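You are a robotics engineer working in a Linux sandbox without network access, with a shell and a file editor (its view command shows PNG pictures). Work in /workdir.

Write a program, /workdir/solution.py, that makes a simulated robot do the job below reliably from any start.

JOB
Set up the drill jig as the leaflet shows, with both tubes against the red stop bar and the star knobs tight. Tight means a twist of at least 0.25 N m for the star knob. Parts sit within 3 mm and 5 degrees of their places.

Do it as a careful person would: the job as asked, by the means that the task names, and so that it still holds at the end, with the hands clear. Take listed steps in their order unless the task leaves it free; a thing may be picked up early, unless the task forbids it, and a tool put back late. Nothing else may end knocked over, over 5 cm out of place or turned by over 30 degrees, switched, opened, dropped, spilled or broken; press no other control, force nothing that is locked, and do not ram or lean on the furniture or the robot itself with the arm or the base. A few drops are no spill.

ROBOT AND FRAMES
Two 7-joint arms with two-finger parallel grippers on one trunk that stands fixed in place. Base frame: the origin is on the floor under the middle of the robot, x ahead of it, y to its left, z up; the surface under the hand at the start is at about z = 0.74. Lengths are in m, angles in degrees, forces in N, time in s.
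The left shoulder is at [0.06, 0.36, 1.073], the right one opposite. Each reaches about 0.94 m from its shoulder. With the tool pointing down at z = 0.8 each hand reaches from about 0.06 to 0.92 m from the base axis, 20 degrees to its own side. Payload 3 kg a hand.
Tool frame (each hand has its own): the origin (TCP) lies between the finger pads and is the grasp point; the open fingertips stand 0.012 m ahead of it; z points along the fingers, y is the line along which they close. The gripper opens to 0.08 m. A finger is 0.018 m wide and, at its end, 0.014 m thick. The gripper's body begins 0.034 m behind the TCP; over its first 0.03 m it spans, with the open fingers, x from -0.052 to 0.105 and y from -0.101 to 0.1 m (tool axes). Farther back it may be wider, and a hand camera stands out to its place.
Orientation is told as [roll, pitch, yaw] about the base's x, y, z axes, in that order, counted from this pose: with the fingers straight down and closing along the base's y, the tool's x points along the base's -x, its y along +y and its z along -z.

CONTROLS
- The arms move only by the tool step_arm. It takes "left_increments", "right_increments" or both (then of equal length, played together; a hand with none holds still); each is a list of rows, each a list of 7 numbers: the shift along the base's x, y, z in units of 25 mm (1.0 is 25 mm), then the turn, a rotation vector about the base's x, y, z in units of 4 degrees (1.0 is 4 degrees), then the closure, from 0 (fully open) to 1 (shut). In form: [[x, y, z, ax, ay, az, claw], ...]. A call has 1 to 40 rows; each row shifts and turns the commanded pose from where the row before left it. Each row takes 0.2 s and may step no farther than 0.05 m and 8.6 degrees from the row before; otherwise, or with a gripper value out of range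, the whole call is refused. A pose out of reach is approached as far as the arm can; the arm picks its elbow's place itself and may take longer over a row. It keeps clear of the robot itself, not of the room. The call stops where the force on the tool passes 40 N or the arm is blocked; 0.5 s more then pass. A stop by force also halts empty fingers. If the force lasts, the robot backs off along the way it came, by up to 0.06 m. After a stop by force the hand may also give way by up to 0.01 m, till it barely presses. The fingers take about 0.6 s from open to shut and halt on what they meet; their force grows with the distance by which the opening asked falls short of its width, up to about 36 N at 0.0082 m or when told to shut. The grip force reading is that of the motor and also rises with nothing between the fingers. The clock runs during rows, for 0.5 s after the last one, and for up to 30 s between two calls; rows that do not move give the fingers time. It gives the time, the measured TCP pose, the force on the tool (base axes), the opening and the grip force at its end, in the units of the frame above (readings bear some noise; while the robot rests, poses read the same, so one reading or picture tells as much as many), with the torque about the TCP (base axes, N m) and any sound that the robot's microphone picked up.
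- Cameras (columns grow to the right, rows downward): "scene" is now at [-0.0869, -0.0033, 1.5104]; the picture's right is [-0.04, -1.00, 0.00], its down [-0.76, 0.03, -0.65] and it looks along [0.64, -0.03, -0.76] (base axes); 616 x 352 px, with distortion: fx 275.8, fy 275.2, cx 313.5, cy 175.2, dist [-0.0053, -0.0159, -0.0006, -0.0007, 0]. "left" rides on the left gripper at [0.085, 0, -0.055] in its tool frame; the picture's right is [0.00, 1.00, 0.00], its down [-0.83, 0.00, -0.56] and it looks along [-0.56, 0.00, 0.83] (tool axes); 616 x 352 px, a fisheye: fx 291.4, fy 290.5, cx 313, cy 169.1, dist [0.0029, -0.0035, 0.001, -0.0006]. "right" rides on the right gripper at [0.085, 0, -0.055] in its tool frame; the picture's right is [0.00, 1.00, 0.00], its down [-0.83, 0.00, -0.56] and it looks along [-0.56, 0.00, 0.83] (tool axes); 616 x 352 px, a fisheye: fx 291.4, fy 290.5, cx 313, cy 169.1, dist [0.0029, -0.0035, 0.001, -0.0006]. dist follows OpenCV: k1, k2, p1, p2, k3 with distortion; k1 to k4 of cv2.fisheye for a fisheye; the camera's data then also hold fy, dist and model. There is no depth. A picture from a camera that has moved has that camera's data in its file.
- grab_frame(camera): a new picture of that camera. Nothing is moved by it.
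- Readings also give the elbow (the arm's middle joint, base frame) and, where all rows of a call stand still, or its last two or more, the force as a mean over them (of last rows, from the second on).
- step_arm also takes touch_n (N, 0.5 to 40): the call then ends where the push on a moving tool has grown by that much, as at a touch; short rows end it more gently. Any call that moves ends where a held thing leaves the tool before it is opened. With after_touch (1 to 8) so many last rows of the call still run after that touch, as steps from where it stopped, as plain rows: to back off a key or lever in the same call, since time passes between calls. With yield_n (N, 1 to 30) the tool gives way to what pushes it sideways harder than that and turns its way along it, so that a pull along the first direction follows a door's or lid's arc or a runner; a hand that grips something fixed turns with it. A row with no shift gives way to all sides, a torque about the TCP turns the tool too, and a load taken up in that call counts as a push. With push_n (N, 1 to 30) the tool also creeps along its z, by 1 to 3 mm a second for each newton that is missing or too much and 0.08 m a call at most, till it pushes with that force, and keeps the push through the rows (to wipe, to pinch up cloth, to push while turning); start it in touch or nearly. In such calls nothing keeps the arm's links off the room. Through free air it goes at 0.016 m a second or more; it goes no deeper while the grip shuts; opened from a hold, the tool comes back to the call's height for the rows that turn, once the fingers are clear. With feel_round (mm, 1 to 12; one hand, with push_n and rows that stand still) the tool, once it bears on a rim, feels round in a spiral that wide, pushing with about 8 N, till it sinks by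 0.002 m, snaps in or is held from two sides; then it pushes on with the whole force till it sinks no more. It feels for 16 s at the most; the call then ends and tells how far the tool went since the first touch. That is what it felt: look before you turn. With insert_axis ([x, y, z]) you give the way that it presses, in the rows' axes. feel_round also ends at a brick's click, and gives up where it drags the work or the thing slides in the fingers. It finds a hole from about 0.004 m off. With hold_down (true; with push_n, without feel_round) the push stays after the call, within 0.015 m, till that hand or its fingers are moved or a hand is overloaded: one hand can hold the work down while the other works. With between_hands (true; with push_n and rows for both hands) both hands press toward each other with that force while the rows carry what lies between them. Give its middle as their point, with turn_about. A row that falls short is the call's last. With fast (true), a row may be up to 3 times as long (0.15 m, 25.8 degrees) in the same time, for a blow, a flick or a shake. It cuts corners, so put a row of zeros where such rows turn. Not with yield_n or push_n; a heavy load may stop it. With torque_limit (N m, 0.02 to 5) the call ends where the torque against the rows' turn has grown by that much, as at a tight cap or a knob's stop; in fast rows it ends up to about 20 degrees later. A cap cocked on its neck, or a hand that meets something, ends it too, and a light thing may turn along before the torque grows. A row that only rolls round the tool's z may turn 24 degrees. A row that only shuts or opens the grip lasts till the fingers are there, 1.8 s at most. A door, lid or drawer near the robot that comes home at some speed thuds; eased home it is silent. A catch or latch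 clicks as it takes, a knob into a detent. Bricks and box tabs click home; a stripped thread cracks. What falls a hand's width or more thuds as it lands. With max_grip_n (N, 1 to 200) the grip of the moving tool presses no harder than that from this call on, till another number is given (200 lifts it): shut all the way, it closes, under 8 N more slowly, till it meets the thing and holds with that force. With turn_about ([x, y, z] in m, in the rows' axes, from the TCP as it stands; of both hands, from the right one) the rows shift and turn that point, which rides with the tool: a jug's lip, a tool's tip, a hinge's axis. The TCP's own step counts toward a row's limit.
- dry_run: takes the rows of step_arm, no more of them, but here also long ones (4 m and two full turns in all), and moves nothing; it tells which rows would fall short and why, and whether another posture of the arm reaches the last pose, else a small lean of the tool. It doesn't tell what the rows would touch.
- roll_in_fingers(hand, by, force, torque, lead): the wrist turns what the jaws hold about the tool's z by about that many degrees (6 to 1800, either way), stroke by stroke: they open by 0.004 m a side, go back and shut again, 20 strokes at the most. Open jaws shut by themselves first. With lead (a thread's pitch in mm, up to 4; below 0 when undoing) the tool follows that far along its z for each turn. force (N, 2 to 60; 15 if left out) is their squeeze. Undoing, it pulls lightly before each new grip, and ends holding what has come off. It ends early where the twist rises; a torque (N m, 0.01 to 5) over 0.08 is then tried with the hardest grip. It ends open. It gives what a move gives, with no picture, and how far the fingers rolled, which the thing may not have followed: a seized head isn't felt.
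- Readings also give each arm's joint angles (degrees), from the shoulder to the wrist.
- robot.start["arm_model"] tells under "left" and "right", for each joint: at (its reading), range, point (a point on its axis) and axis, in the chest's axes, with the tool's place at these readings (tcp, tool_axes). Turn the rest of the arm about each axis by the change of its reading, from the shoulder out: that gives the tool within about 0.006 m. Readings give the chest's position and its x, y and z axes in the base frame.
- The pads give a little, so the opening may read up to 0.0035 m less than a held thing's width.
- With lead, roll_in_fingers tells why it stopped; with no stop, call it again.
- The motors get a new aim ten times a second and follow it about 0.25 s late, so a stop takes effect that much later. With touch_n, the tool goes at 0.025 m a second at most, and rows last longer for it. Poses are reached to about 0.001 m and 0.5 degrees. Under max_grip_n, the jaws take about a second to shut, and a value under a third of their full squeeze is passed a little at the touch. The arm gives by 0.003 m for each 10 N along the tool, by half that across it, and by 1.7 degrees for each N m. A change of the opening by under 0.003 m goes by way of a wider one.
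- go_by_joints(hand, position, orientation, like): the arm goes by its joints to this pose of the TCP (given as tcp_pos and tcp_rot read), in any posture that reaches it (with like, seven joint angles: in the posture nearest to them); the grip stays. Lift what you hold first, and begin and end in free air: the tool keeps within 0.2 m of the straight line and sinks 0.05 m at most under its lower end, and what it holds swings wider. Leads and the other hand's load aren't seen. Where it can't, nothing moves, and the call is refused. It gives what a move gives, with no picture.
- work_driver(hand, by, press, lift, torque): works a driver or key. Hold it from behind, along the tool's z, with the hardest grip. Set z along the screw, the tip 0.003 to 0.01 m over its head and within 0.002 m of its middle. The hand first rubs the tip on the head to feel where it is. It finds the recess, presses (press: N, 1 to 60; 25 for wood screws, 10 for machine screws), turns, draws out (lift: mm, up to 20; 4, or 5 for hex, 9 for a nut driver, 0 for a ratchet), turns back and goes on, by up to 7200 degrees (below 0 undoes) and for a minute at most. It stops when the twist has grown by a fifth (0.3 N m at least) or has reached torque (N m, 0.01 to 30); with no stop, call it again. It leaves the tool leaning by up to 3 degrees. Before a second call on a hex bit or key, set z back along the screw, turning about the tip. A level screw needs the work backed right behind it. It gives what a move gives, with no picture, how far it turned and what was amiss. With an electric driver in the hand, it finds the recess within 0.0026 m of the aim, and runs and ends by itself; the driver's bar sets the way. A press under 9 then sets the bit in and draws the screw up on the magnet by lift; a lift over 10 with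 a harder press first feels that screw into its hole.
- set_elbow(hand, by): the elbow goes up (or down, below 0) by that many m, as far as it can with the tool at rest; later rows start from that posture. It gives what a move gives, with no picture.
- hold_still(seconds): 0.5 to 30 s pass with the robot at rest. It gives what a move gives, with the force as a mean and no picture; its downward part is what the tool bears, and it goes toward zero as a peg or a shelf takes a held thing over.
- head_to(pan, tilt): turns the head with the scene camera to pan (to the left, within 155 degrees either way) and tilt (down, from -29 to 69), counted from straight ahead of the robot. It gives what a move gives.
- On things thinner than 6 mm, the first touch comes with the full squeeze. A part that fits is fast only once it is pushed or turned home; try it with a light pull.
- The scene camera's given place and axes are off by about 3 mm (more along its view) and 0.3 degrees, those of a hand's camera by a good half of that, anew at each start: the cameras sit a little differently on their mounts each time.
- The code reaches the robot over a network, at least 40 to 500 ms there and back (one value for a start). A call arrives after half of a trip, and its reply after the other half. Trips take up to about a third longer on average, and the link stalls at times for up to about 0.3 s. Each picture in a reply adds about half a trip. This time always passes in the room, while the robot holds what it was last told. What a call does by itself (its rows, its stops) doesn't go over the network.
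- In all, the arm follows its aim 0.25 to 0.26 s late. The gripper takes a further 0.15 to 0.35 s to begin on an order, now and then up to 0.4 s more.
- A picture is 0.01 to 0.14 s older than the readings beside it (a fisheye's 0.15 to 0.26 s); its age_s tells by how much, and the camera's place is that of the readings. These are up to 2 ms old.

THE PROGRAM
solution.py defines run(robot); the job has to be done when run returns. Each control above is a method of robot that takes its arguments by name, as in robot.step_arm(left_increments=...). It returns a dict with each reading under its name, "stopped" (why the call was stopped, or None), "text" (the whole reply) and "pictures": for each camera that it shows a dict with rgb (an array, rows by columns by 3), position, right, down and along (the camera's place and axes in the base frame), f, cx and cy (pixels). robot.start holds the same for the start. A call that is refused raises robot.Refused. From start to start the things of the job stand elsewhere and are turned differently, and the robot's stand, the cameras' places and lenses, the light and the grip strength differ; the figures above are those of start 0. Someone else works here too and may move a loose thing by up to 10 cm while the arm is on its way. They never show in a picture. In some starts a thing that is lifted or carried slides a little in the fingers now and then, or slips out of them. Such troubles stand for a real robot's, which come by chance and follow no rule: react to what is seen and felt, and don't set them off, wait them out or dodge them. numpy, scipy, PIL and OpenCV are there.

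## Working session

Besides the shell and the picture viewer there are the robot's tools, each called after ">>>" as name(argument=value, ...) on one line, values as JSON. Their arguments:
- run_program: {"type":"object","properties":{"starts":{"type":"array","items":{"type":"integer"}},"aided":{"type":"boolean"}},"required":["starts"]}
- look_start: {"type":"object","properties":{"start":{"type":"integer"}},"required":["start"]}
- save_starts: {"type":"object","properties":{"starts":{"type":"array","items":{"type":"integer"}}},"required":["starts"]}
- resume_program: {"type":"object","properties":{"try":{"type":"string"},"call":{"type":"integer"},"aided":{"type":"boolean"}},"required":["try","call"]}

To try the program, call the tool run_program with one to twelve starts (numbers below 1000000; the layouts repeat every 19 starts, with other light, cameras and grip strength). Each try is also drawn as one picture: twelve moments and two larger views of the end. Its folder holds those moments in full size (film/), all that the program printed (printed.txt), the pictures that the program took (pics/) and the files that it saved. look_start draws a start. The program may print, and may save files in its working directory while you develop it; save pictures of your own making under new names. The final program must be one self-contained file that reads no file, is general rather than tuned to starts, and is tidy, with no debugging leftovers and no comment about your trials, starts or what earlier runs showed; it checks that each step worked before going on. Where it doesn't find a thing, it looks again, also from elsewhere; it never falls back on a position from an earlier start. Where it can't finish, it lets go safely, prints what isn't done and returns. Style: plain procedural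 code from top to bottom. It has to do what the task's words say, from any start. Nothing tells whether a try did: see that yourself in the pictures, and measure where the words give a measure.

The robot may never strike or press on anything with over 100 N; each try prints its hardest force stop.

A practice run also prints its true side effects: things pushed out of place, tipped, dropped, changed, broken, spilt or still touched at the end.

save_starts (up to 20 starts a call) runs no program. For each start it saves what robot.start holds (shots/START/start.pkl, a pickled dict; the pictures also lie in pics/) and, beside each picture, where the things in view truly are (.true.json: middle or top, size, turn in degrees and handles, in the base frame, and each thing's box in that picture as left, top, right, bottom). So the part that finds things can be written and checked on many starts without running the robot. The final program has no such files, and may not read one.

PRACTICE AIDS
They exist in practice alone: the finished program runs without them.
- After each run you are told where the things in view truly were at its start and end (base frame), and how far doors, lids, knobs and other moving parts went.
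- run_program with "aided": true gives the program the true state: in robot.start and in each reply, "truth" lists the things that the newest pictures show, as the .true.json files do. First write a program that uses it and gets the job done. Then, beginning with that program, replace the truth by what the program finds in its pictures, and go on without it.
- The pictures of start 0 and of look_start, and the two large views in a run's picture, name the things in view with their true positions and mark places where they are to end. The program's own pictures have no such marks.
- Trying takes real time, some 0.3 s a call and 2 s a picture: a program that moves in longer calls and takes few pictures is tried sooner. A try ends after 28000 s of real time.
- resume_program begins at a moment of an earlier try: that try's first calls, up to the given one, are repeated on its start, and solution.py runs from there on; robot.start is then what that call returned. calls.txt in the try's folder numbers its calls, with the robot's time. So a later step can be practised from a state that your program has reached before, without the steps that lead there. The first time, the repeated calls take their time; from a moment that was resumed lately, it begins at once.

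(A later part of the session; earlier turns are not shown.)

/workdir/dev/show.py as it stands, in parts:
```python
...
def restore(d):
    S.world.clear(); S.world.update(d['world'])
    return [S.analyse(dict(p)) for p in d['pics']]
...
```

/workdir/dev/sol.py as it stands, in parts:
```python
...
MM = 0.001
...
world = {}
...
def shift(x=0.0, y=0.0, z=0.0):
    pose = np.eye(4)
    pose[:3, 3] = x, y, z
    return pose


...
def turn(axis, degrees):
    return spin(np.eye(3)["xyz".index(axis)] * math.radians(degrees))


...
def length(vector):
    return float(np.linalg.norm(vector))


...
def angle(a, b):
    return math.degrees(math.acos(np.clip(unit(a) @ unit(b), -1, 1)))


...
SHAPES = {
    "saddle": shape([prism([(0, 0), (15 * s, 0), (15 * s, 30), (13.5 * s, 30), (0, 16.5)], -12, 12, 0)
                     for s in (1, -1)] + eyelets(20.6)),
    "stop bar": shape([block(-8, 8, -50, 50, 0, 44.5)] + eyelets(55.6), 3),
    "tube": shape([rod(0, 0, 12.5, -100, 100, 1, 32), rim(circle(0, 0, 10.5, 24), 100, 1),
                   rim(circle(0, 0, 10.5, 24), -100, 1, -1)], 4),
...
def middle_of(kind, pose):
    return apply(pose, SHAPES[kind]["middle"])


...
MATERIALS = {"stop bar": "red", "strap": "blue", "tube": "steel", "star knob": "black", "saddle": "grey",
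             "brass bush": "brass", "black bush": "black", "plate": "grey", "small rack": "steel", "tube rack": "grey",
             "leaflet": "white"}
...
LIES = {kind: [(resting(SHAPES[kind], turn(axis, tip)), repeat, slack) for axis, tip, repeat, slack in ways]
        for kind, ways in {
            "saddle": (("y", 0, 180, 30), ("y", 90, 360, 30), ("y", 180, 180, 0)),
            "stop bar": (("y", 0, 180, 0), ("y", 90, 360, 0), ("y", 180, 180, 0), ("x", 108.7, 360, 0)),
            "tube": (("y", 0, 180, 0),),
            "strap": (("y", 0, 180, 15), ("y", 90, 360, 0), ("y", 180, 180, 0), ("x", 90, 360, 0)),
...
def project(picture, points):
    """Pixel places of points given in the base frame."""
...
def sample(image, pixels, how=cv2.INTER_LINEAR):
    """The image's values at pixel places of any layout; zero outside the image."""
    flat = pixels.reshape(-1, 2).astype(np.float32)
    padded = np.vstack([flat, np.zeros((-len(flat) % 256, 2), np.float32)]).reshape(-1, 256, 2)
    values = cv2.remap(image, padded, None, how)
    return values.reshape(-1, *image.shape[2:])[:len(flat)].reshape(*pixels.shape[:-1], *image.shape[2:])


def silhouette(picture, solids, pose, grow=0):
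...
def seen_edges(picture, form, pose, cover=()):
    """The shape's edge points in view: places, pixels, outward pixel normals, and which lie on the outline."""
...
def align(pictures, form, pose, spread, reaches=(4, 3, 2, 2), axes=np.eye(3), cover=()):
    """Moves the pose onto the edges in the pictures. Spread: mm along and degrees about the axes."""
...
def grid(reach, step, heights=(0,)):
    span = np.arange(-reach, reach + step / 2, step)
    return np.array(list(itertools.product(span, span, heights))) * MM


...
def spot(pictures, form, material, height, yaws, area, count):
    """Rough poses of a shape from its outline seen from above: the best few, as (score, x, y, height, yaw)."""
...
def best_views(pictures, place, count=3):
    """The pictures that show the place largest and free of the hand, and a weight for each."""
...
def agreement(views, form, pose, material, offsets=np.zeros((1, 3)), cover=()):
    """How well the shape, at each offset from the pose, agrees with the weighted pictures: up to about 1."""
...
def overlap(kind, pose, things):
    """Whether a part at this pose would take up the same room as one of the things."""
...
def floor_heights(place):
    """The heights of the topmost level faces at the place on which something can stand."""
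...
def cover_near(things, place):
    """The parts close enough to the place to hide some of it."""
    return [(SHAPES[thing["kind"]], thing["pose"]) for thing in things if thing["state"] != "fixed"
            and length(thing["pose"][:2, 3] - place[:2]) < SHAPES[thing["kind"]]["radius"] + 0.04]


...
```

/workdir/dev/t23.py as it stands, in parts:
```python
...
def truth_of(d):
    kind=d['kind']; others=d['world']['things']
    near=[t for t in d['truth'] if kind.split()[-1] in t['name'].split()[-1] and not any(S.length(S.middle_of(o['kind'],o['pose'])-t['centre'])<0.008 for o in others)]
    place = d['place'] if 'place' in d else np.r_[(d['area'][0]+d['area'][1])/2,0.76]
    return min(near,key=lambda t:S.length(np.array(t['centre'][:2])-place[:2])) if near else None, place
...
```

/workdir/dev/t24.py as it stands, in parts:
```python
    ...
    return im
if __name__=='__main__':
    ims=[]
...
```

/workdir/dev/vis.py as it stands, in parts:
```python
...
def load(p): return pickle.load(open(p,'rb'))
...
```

View /workdir/my/h1.png

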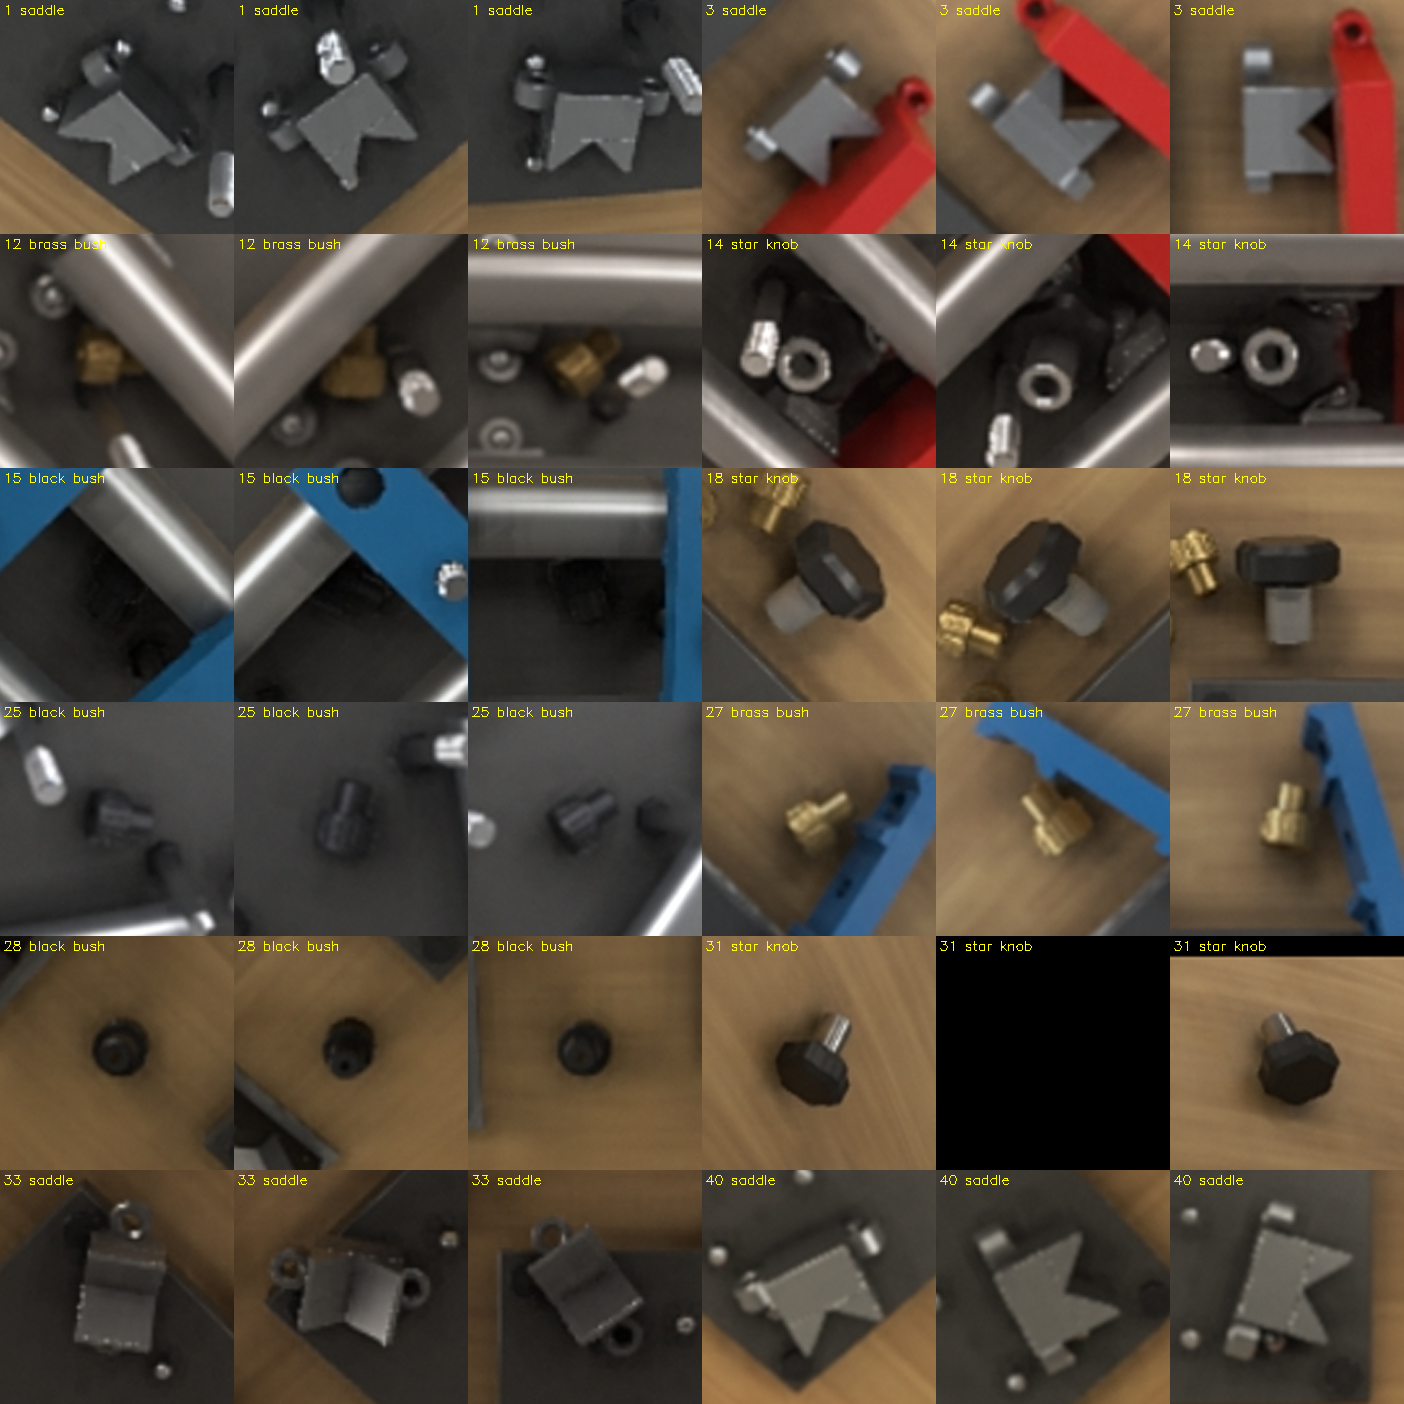

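```bash
cd /workdir/dev && cat > hunt_dev.py <<'EOF'
import sys, pickle, time, math, itertools, numpy as np, cv2
from sol import *
import sol as S

def without_known(picture, things):
    """The picture with the edges that the things account for taken out."""
    known = np.zeros(picture["free"].shape, np.uint8)
    for thing in things:
        form = SHAPES[thing["kind"]]
        if thing["state"] == "fixed" and thing["kind"] != "leaflet":
            small = [solid for solid in form["solids"] if np.ptp(solid["corners"][:, :2], axis=0).max() < 0.015]
            known |= silhouette(picture, small, thing["pose"], 2)
            _, pixels, normals, _ = seen_edges(picture, form, thing["pose"])
            along = 4 * normals[:, ::-1] * (1, -1)
            cv2.polylines(known, np.stack([pixels - along, pixels + along], 1).round().astype(np.int32), False, 1, 4)
        else:
            known |= silhouette(picture, form["solids"], thing["pose"], 2)
    return dict(picture, edges=picture["edges"] * (known == 0)[..., None])

def odd_spots(pictures, area, count):
    xs, ys = (np.arange(low, high, 4 * MM) for low, high in zip(*area))
    cells = np.stack(np.meshgrid(xs, ys, world["table"] + np.array([0.01, 0.026, 0.05]), indexing="ij"), -1)
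    total, weights = 0, 0.5
    for picture in pictures:
        edges = picture["edges"] * np.linalg.norm(picture["edges"], axis=2, keepdims=True) ** 2
        mixed = (cv2.GaussianBlur(np.linalg.norm(edges, axis=2), (0, 0), 9) - np.linalg.norm(cv2.GaussianBlur(edges, (0, 0), 9), axis=2))
        pixels = project(picture, cells)
        weight = sample(picture["free"], pixels)
        total, weights = total + weight * np.sqrt(sample(mixed, pixels).clip(0)), weights + weight
    score = (total / weights).max(2).astype(np.float32)
    peaks = np.argwhere(score >= cv2.dilate(score, np.ones((7, 7))))
    return sorted(((score[i, j], xs[i], ys[j]) for i, j in peaks), reverse=True)[:count], score

if __name__ == '__main__':
    from show import restore
    from t23 import FILES, truth_of
    for i, f in enumerate(FILES):
        d = pickle.load(open(f, 'rb')); pics = restore(d); tr, place = truth_of(d); kind = d['kind']
        t0 = time.time()
        pics = [without_known(p, world['things']) for p in pics]
        spots, score = odd_spots(pics, (place[:2] - 0.2, place[:2] + 0.2), 60)
        dist = [math.dist(s[1:], tr['centre'][:2]) for s in spots]
        rank = [(k, round(dd * 1000), round(float(spots[k][0]), 2)) for k, dd in enumerate(dist) if dd < SHAPES[kind]['radius'] + 0.005]
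        print(i, kind, rank[:3], 'top %.2f 10th %.2f' % (spots[0][0], spots[10][0]), '%.1fs' % (time.time() - t0))
        if i in (1, 15, 25, 33):
            cv2.imwrite('/tmp/e%d.png' % i, np.vstack([np.hstack([p['rgb'][..., ::-1], np.repeat((255 * np.linalg.norm(p['edges'], axis=2) ** 3).astype(np.uint8)[..., None], 3, 2)]) for p in pics[:1]]))
    cv2.imwrite('../my/h2.png', np.vstack([cv2.imread('/tmp/e%d.png' % i) for i in (1, 15, 25, 33)]))
EOF
OMP_NUM_THREADS=1 python3 hunt_dev.py
```

```text
0 saddle [(0, 11, 0.48), (1, 11, 0.47)] top 0.48 10th 0.18 0.1s
1 saddle [(0, 18, 0.43)] top 0.43 10th 0.14 0.1s
2 saddle [(0, 20, 0.44), (1, 22, 0.42), (2, 7, 0.4)] top 0.44 10th 0.19 0.1s
3 saddle [(2, 19, 0.45), (3, 23, 0.44)] top 0.47 10th 0.16 0.1s
4 stop bar [(0, 59, 0.49), (2, 49, 0.47), (3, 45, 0.45)] top 0.49 10th 0.20 0.1s
5 tube [(30, 93, 0.08), (34, 88, 0.07), (37, 96, 0.07)] top 0.47 10th 0.21 0.1s
6 tube [(0, 95, 0.38), (1, 98, 0.38), (3, 62, 0.3)] top 0.38 10th 0.22 0.1s
7 strap [(1, 44, 0.49)] top 0.52 10th 0.37 0.1s
8 strap [(0, 47, 0.53), (1, 47, 0.44)] top 0.53 10th 0.16 0.1s
9 black bush [(0, 12, 0.45)] top 0.45 10th 0.16 0.1s
10 black bush [(0, 3, 0.48)] top 0.48 10th 0.19 0.1s
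11 brass bush [(3, 2, 0.35)] top 0.45 10th 0.16 0.1s
12 brass bush [(3, 7, 0.42)] top 0.52 10th 0.14 0.1s
13 star knob [(1, 14, 0.5)] top 0.53 10th 0.15 0.1s
14 star knob [(0, 5, 0.49)] top 0.49 10th 0.36 0.1s
15 black bush [(0, 6, 0.22)] top 0.22 10th 0.15 0.1s
16 black bush [(0, 5, 0.27)] top 0.27 10th 0.12 0.1s
17 brass bush [(0, 3, 0.32)] top 0.32 10th 0.17 0.1s
18 star knob [(0, 7, 0.47), (1, 23, 0.46)] top 0.47 10th 0.17 0.1s
19 star knob [(1, 13, 0.3)] top 0.48 10th 0.18 0.1s
20 stop bar [(0, 49, 0.48), (1, 50, 0.45), (2, 59, 0.45)] top 0.48 10th 0.16 0.1s
21 tube [(3, 97, 0.31), (4, 24, 0.3), (5, 102, 0.22)] top 0.44 10th 0.18 0.1s
22 tube [(0, 99, 0.38), (3, 66, 0.23), (5, 86, 0.22)] top 0.38 10th 0.19 0.1s
23 strap [(0, 40, 0.6), (1, 38, 0.58), (3, 6, 0.34)] top 0.60 10th 0.19 0.1s
24 strap [(2, 50, 0.51), (5, 48, 0.4)] top 0.56 10th 0.34 0.1s
25 black bush [(5, 10, 0.39)] top 0.57 10th 0.21 0.1s
26 black bush [(10, 11, 0.38)] top 0.49 10th 0.38 0.1s
27 brass bush [(6, 12, 0.4)] top 0.58 10th 0.30 0.1s
28 black bush [(0, 1, 0.52)] top 0.52 10th 0.19 0.1s
29 brass bush [(0, 1, 0.54)] top 0.54 10th 0.17 0.1s
30 brass bush [(1, 9, 0.32)] top 0.32 10th 0.13 0.1s
31 star knob [(0, 6, 0.45)] top 0.45 10th 0.13 0.1s
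32 star knob [(0, 5, 0.52)] top 0.52 10th 0.16 0.1s
33 saddle [(0, 20, 0.42)] top 0.42 10th 0.15 0.1s
34 saddle [(1, 21, 0.44), (2, 17, 0.41)] top 0.45 10th 0.13 0.1s
35 saddle [(4, 20, 0.4), (6, 22, 0.33)] top 0.44 10th 0.18 0.1s
36 stop bar [(0, 61, 0.46), (1, 68, 0.45), (5, 53, 0.39)] top 0.46 10th 0.21 0.1s
37 tube [(0, 47, 0.47), (2, 74, 0.4), (3, 96, 0.38)] top 0.47 10th 0.15 0.1s
38 tube [(1, 101, 0.42), (4, 103, 0.38), (8, 58, 0.31)] top 0.47 10th 0.28 0.1s
39 strap [(0, 47, 0.52), (2, 18, 0.47)] top 0.52 10th 0.34 0.1s
40 saddle [(0, 19, 0.45), (1, 12, 0.4), (2, 25, 0.37)] top 0.45 10th 0.15 0.1s
41 stop bar [(0, 58, 0.47), (1, 50, 0.47), (2, 53, 0.43)] top 0.47 10th 0.17 0.1s
42 star knob [(0, 2, 0.49)] top 0.49 10th 0.16 0.1s
```

View /workdir/my/h2.png

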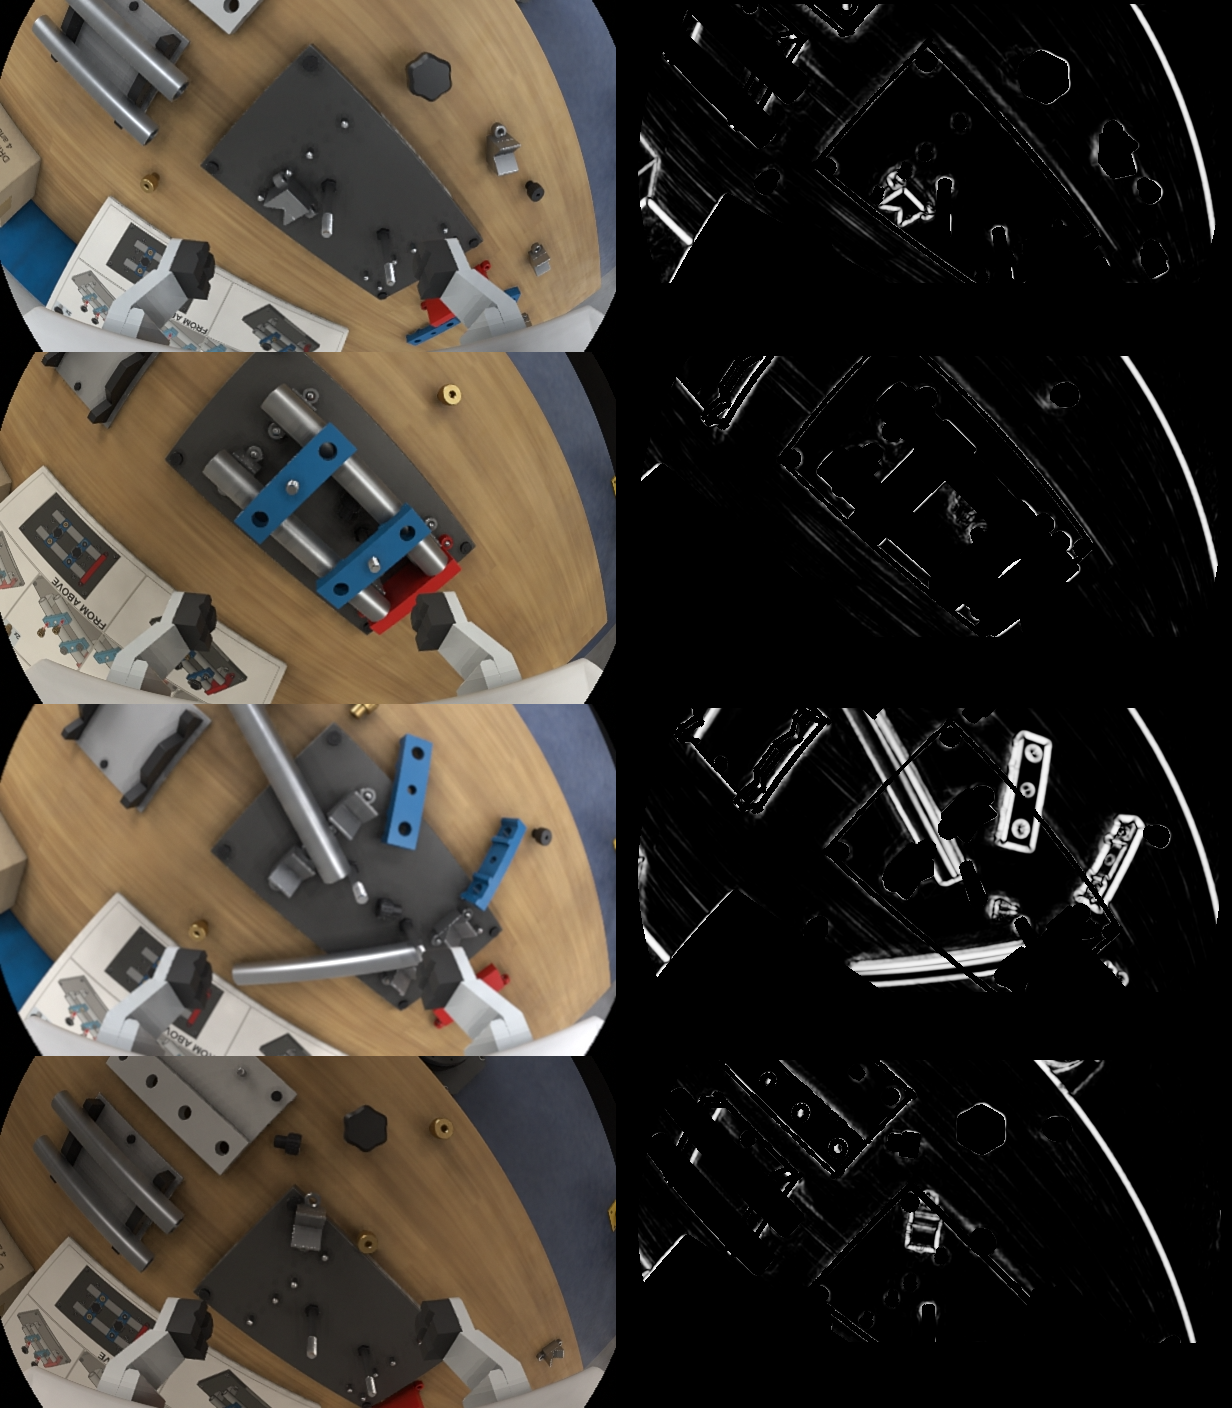

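```bash
cd /workdir/dev && cat > hunt_dev.py <<'EOF'
import sys, pickle, time, math, itertools, numpy as np, cv2
from sol import *
import sol as S

def without_known(picture, things):
    """The picture with the edges that the things account for taken out."""
    known = np.zeros(picture["free"].shape, np.uint8)
    for thing in things:
        form = SHAPES[thing["kind"]]
        if thing["state"] == "fixed" and thing["kind"] != "leaflet":
            small = [solid for solid in form["solids"] if np.ptp(solid["corners"][:, :2], axis=0).min() < 0.015]
            known |= silhouette(picture, small, thing["pose"], 2)
            _, pixels, normals, _ = seen_edges(picture, form, thing["pose"])
            along = 4 * normals[:, ::-1] * (1, -1)
            cv2.polylines(known, np.stack([pixels - along, pixels + along], 1).round().astype(np.int32), False, 1, 4)
        else:
            known |= silhouette(picture, form["solids"], thing["pose"], 2)
    return dict(picture, edges=picture["edges"] * (known == 0)[..., None])

def odd_spots(pictures, area, blur):
    xs, ys = (np.arange(low, high, 4 * MM) for low, high in zip(*area))
    cells = np.stack(np.meshgrid(xs, ys, world["table"] + np.array([0.01, 0.026, 0.05]), indexing="ij"), -1)
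    total, weights = 0, 0.5
    for picture in pictures:
        edges = picture["edges"] * np.linalg.norm(picture["edges"], axis=2, keepdims=True) ** 2
        mixed = (cv2.GaussianBlur(np.linalg.norm(edges, axis=2), (0, 0), blur) - np.linalg.norm(cv2.GaussianBlur(edges, (0, 0), blur), axis=2))
        pixels = project(picture, cells)
        weight = sample(picture["free"], pixels)
        total, weights = total + weight * np.sqrt(sample(mixed, pixels).clip(0)), weights + weight
    score = (total / weights).max(2).astype(np.float32)
    peaks = np.argwhere((score >= cv2.dilate(score, np.ones((7, 7)))) & (score > 0.5 * score.max()))
    return [(xs[i], ys[j]) for i, j in sorted(peaks, key=lambda peak: -score[tuple(peak)])]

def tipped(form, pose, axis, degrees):
    return pose @ shift(*form["middle"]) @ turn(axis, degrees) @ shift(*-form["middle"])

def tumble(views, form, material, pose, cover):
    offsets = grid(4, 2, (-6, -3, 0, 3, 6))
    for step in (16, 16, 12, 8, 8):
        trials = [pose] + [tipped(form, pose, axis, sign * step) for axis in "xyz" for sign in (1, -1)]
        scores = np.array([agreement(views, form, trial, material, offsets, cover) for trial in trials])
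        i, j = np.unravel_index(scores.argmax(), scores.shape)
        pose = shift(*offsets[j]) @ trials[i]
    pose = align(views[0], form, pose, (4, 4, 4, 8, 8, 8), cover=cover)
    return agreement(views, form, pose, material, cover=cover)[0], pose

def hunt(pictures, kind, area):
    form = SHAPES[kind]
    material = "not wood" if kind in ("saddle", "star knob") else MATERIALS[kind]
    odd = [without_known(picture, world["things"]) for picture in pictures]
    if kind in ("stop bar", "strap"):
        spots = [s[1:3] for s in spot(pictures, form, material, world["table"] + 0.025, range(0, 180, 12), area, 40)]
        spots = [s for s in spots if not any(o["kind"] == kind and length(o["pose"][:2, 3] - s) < 0.04 for o in world["things"])][:3]
    else:
        spots = odd_spots(odd, area, 550 * form["radius"])[:8]
    guesses, offsets = [], grid(14, 2)
    for x, y in spots:
        cover = cover_near(world["things"], (x, y))
        views = best_views(odd, np.array([x, y, world["table"] + 0.02]))
        floors = set(floor_heights((x, y)))
        for (lie, (rest, repeat, _)), floor in itertools.product(enumerate(LIES[kind]), floors):
            best = (0, None)
            for yaw in range(0, repeat, 15):
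                pose = shift(x, y, floor) @ turn("z", yaw) @ rest
                scores = agreement(views, form, pose, material, offsets, cover)
                best = max(best, (scores.max(), shift(*offsets[scores.argmax()]) @ pose), key=lambda b: b[0])
            if best[1] is not None: guesses.append(best + (lie,))
    flat, free = [], []
    for _, pose, lie in sorted(guesses, key=lambda g: -g[0])[:6]:
        views, cover = best_views(pictures, middle_of(kind, pose)), cover_near(world["things"], pose[:3, 3])
        pose = align(views[0], form, pose, (4, 4, 0, 0, 0, 10), cover=cover)
        flat.append((agreement(views, form, pose, material, cover=cover)[0], pose))
        free.append(tumble(views, form, material, pose, cover))
    return flat, free

if __name__ == '__main__':
    from show import restore
    from t23 import FILES, truth_of
    for i, f in enumerate(FILES):
        if i % 2 != int(sys.argv[1]): continue
        d = pickle.load(open(f, 'rb')); pics = restore(d); tr, place = truth_of(d); kind = d['kind']
        if kind == 'tube': continue
        t0 = time.time()
        flat, free = hunt(pics, kind, (place[:2] - 0.2, place[:2] + 0.2))
        def say(l, n): return ' '.join('%.2f/%.1f/%d%s' % (s, length(middle_of(kind, p) - tr['centre']) * 1000, angle(p[:3, 2], (0, 0, 1)), '!' * overlap(kind, p, world['things'])) for s, p in sorted(l, key=lambda a: -a[0])[:n])
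        print(i, kind, 'tilt', tr['tilt'], '| flat', say(flat, 3), '| free', say(free, 4), '%.0fs' % (time.time() - t0), flush=True)
EOF
export OMP_NUM_THREADS=1; (python3 hunt_dev.py 0 > /tmp/a0.txt & python3 hunt_dev.py 1 > /tmp/a1.txt; wait); cat /tmp/a0.txt /tmp/a1.txt | sort -n
```

```text
0 saddle tilt 0 | flat 0.80/0.7/0 0.54/1.3/179 0.42/167.1/89 | free 0.81/2.0/1 0.56/9.2/166 0.51/226.1/63 0.51/167.9/75 1s
1 saddle tilt 90 | flat 0.50/1.3/89 0.39/5.0/0 0.32/19.0/89! | free 0.51/2.0/87 0.50/3.4/76 0.41/2.6/2 0.41/181.9/153! 2s
2 saddle tilt 90 | flat 0.74/0.9/89 0.42/271.0/90 0.39/145.2/89 | free 0.76/2.8/91 0.54/144.6/67 0.53/9.7/35 0.43/267.7/82 1s
3 saddle tilt 90 | flat 0.74/113.8/90 0.65/0.9/89 0.45/105.7/0 | free 0.74/113.8/88 0.65/3.5/93 0.47/108.5/11 0.46/10.5/20 2s
4 stop bar tilt 0 | flat 0.75/2.1/0 0.66/12.2/179 0.65/12.2/179 | free 0.96/1.6/0 0.96/1.4/0 0.96/1.6/0 0.66/11.8/178 2s
7 strap tilt 90 | flat 0.93/0.8/90 0.68/4.8/90 0.43/17.5/90! | free 0.93/2.2/89 0.93/2.2/89 0.93/2.2/89 0.93/2.2/89 3s
8 strap tilt 90 | flat 0.95/1.9/89 0.68/16.1/89! 0.49/20.2/89 | free 0.94/2.0/90 0.93/2.0/90 0.65/3.0/86 0.51/42.5/89 3s
9 black bush tilt 90 | flat 0.78/1.6/89 0.78/1.6/89 0.61/6.0/179 | free 0.77/2.2/86 0.77/2.2/86 0.66/8.1/23 0.66/8.1/23 1s
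10 black bush tilt 0 | flat 0.92/1.5/0 0.66/4.6/179 0.41/210.5/90 | free 0.93/3.0/5 0.85/3.0/16 0.84/10.8/175 0.44/201.9/143 1s
11 brass bush tilt 0 | flat 0.81/1.7/0 0.58/3.8/179 0.33/8.2/90 | free 0.80/2.0/2 0.72/5.0/18 0.69/12.8/176 0.09/132.0/85 1s
12 brass bush tilt 90 | flat 0.64/144.3/0 0.62/7.3/0 0.62/7.3/179 | free 0.65/7.5/164 0.64/147.8/4 0.63/7.0/176 0.57/6.6/2 2s
13 star knob tilt 180 | flat 0.70/2.2/179 0.65/8.8/68 0.49/7.0/0 | free 0.80/20.3/27 0.78/19.3/26 0.67/1.9/175 0.43/252.4/167 2s
14 star knob tilt 165 | flat 0.70/171.2/67 0.65/164.7/179 0.65/164.7/179 | free 0.73/175.0/67 0.70/165.7/66 0.67/162.5/176 0.67/162.5/176 1s
15 black bush tilt 90 | flat 0.31/4.6/0 0.27/14.9/179! 0.27/2.9/90 | free 0.38/7.0/157! 0.38/2.4/23 0.32/12.6/11! 0.30/12.5/90! 2s
16 black bush tilt 180 | flat 0.57/1.0/179 0.52/79.0/179! 0.44/76.3/0! | free 0.59/2.5/176 0.59/1.2/178 0.52/81.3/152! 0.45/9.0/24! 2s
17 brass bush tilt 90 | flat 0.65/0.4/89 0.47/5.8/179 0.39/7.7/0 | free 0.64/0.8/89 0.49/4.6/167 0.43/5.7/6 0.05/170.8/164 2s
18 star knob tilt 68 | flat 0.68/1.8/67 0.42/145.6/68 0.39/143.6/0 | free 0.73/1.7/67 0.48/142.3/27 0.42/6.3/154 0.40/147.3/73 1s
19 star knob tilt 0 | flat 0.84/1.5/0 0.70/78.3/67 0.38/213.1/0 | free 0.85/2.8/7 0.72/78.3/67 0.63/23.7/160 0.44/215.7/21 1s
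20 stop bar tilt 90 | flat 0.90/2.3/90 0.66/1.8/90 0.62/12.2/89 | free 0.92/2.0/91 0.92/2.1/91 0.62/12.4/88 0.59/2.0/48 2s
23 strap tilt 14 | flat 0.72/12.2/0! 0.60/5.2/0 0.57/12.3/179! | free 0.95/2.0/14 0.95/2.1/14 0.80/4.5/164 0.80/4.5/164 3s
24 strap tilt 92 | flat 0.75/122.9/0! 0.61/124.1/179! 0.61/10.2/90 | free 0.98/119.5/20 0.97/117.4/15 0.82/118.0/160 0.81/1.2/92 3s
25 black bush tilt 90 | flat 0.42/1.4/89 0.38/99.1/90! 0.37/7.7/0 | free 0.42/1.4/89 0.42/8.0/13! 0.40/5.6/163 0.38/8.6/14! 2s
26 black bush tilt 90 | flat 0.36/80.9/179! 0.35/184.4/179 0.33/185.6/89 | free 0.45/84.6/131! 0.41/188.3/53! 0.38/80.2/170! 0.38/187.1/122 2s
27 brass bush tilt 90 | flat 0.46/4.7/179 0.46/1.8/89 0.27/4.2/0 | free 0.49/2.1/88 0.48/6.9/14 0.48/4.6/176 0.09/102.7/155 2s
28 black bush tilt 180 | flat 0.86/1.5/179 0.85/3.2/0 0.41/2.9/89 | free 0.90/9.2/17 0.90/9.6/3 0.87/1.4/177 0.04/124.8/38 1s
29 brass bush tilt 0 | flat 0.90/1.5/0 0.55/15.5/0! 0.55/3.3/179 | free 0.88/1.1/8 0.88/1.4/8 0.82/14.3/165 0.79/14.5/170 1s
30 brass bush tilt 90 | flat 0.52/0.7/90 0.43/5.7/179 0.34/5.6/0 | free 0.52/1.2/90 0.50/252.7/1 0.47/254.5/149 0.42/7.4/163 2s
31 star knob tilt 68 | flat 0.53/2.1/67 0.46/223.0/68 0.40/219.5/67! | free 0.60/14.5/47 0.60/2.3/67 0.47/221.1/78! 0.44/219.3/57! 1s
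32 star knob tilt 180 | flat 0.68/1.6/179 0.53/6.1/67 0.45/11.7/0 | free 0.68/17.0/48 0.66/2.3/175 0.61/19.2/36 0.53/238.8/58 1s
33 saddle tilt 0 | flat 0.63/0.6/0 0.46/15.8/179! 0.45/0.6/179 | free 0.64/2.2/0 0.64/2.0/0 0.52/197.8/65 0.50/17.1/170! 1s
34 saddle tilt 0 | flat 0.79/1.1/0 0.56/1.2/179 0.56/164.5/0 | free 0.78/1.7/0 0.59/9.8/177 0.55/163.9/1 0.54/153.7/72 2s
35 saddle tilt 0 | flat 0.68/166.4/0 0.64/1.3/0 0.61/130.9/90 | free 0.68/165.8/0 0.64/2.5/0 0.64/2.5/0 0.61/130.0/92 2s
36 stop bar tilt 68 | flat 0.49/17.0/89 0.49/17.0/89 0.35/3.5/0 | free 0.95/2.2/67 0.95/2.2/67 0.92/3.3/61 0.86/5.8/52 2s
39 strap tilt 166 | flat 0.70/12.7/0 0.67/13.6/179 0.64/13.8/179 | free 0.92/1.2/165 0.92/2.9/14 0.91/2.8/14 0.79/3.9/24 2s
40 saddle tilt 90 | flat 0.54/1.1/89 0.34/16.2/89! 0.31/13.5/0! | free 0.55/1.8/99 0.55/2.1/99 0.54/1.1/88 0.54/1.1/88 1s
41 stop bar tilt 87 | flat 0.78/11.2/89 0.77/11.2/89 0.52/20.8/90 | free 0.95/2.0/89 0.95/2.0/89 0.61/8.2/146 0.58/9.6/78 2s
42 star knob tilt 67 | flat 0.81/2.4/68 0.37/6.5/179 0.31/7.4/0 | free 0.81/2.5/70 0.39/5.1/21 0.35/6.1/172 0.31/385.6/9 1s
```

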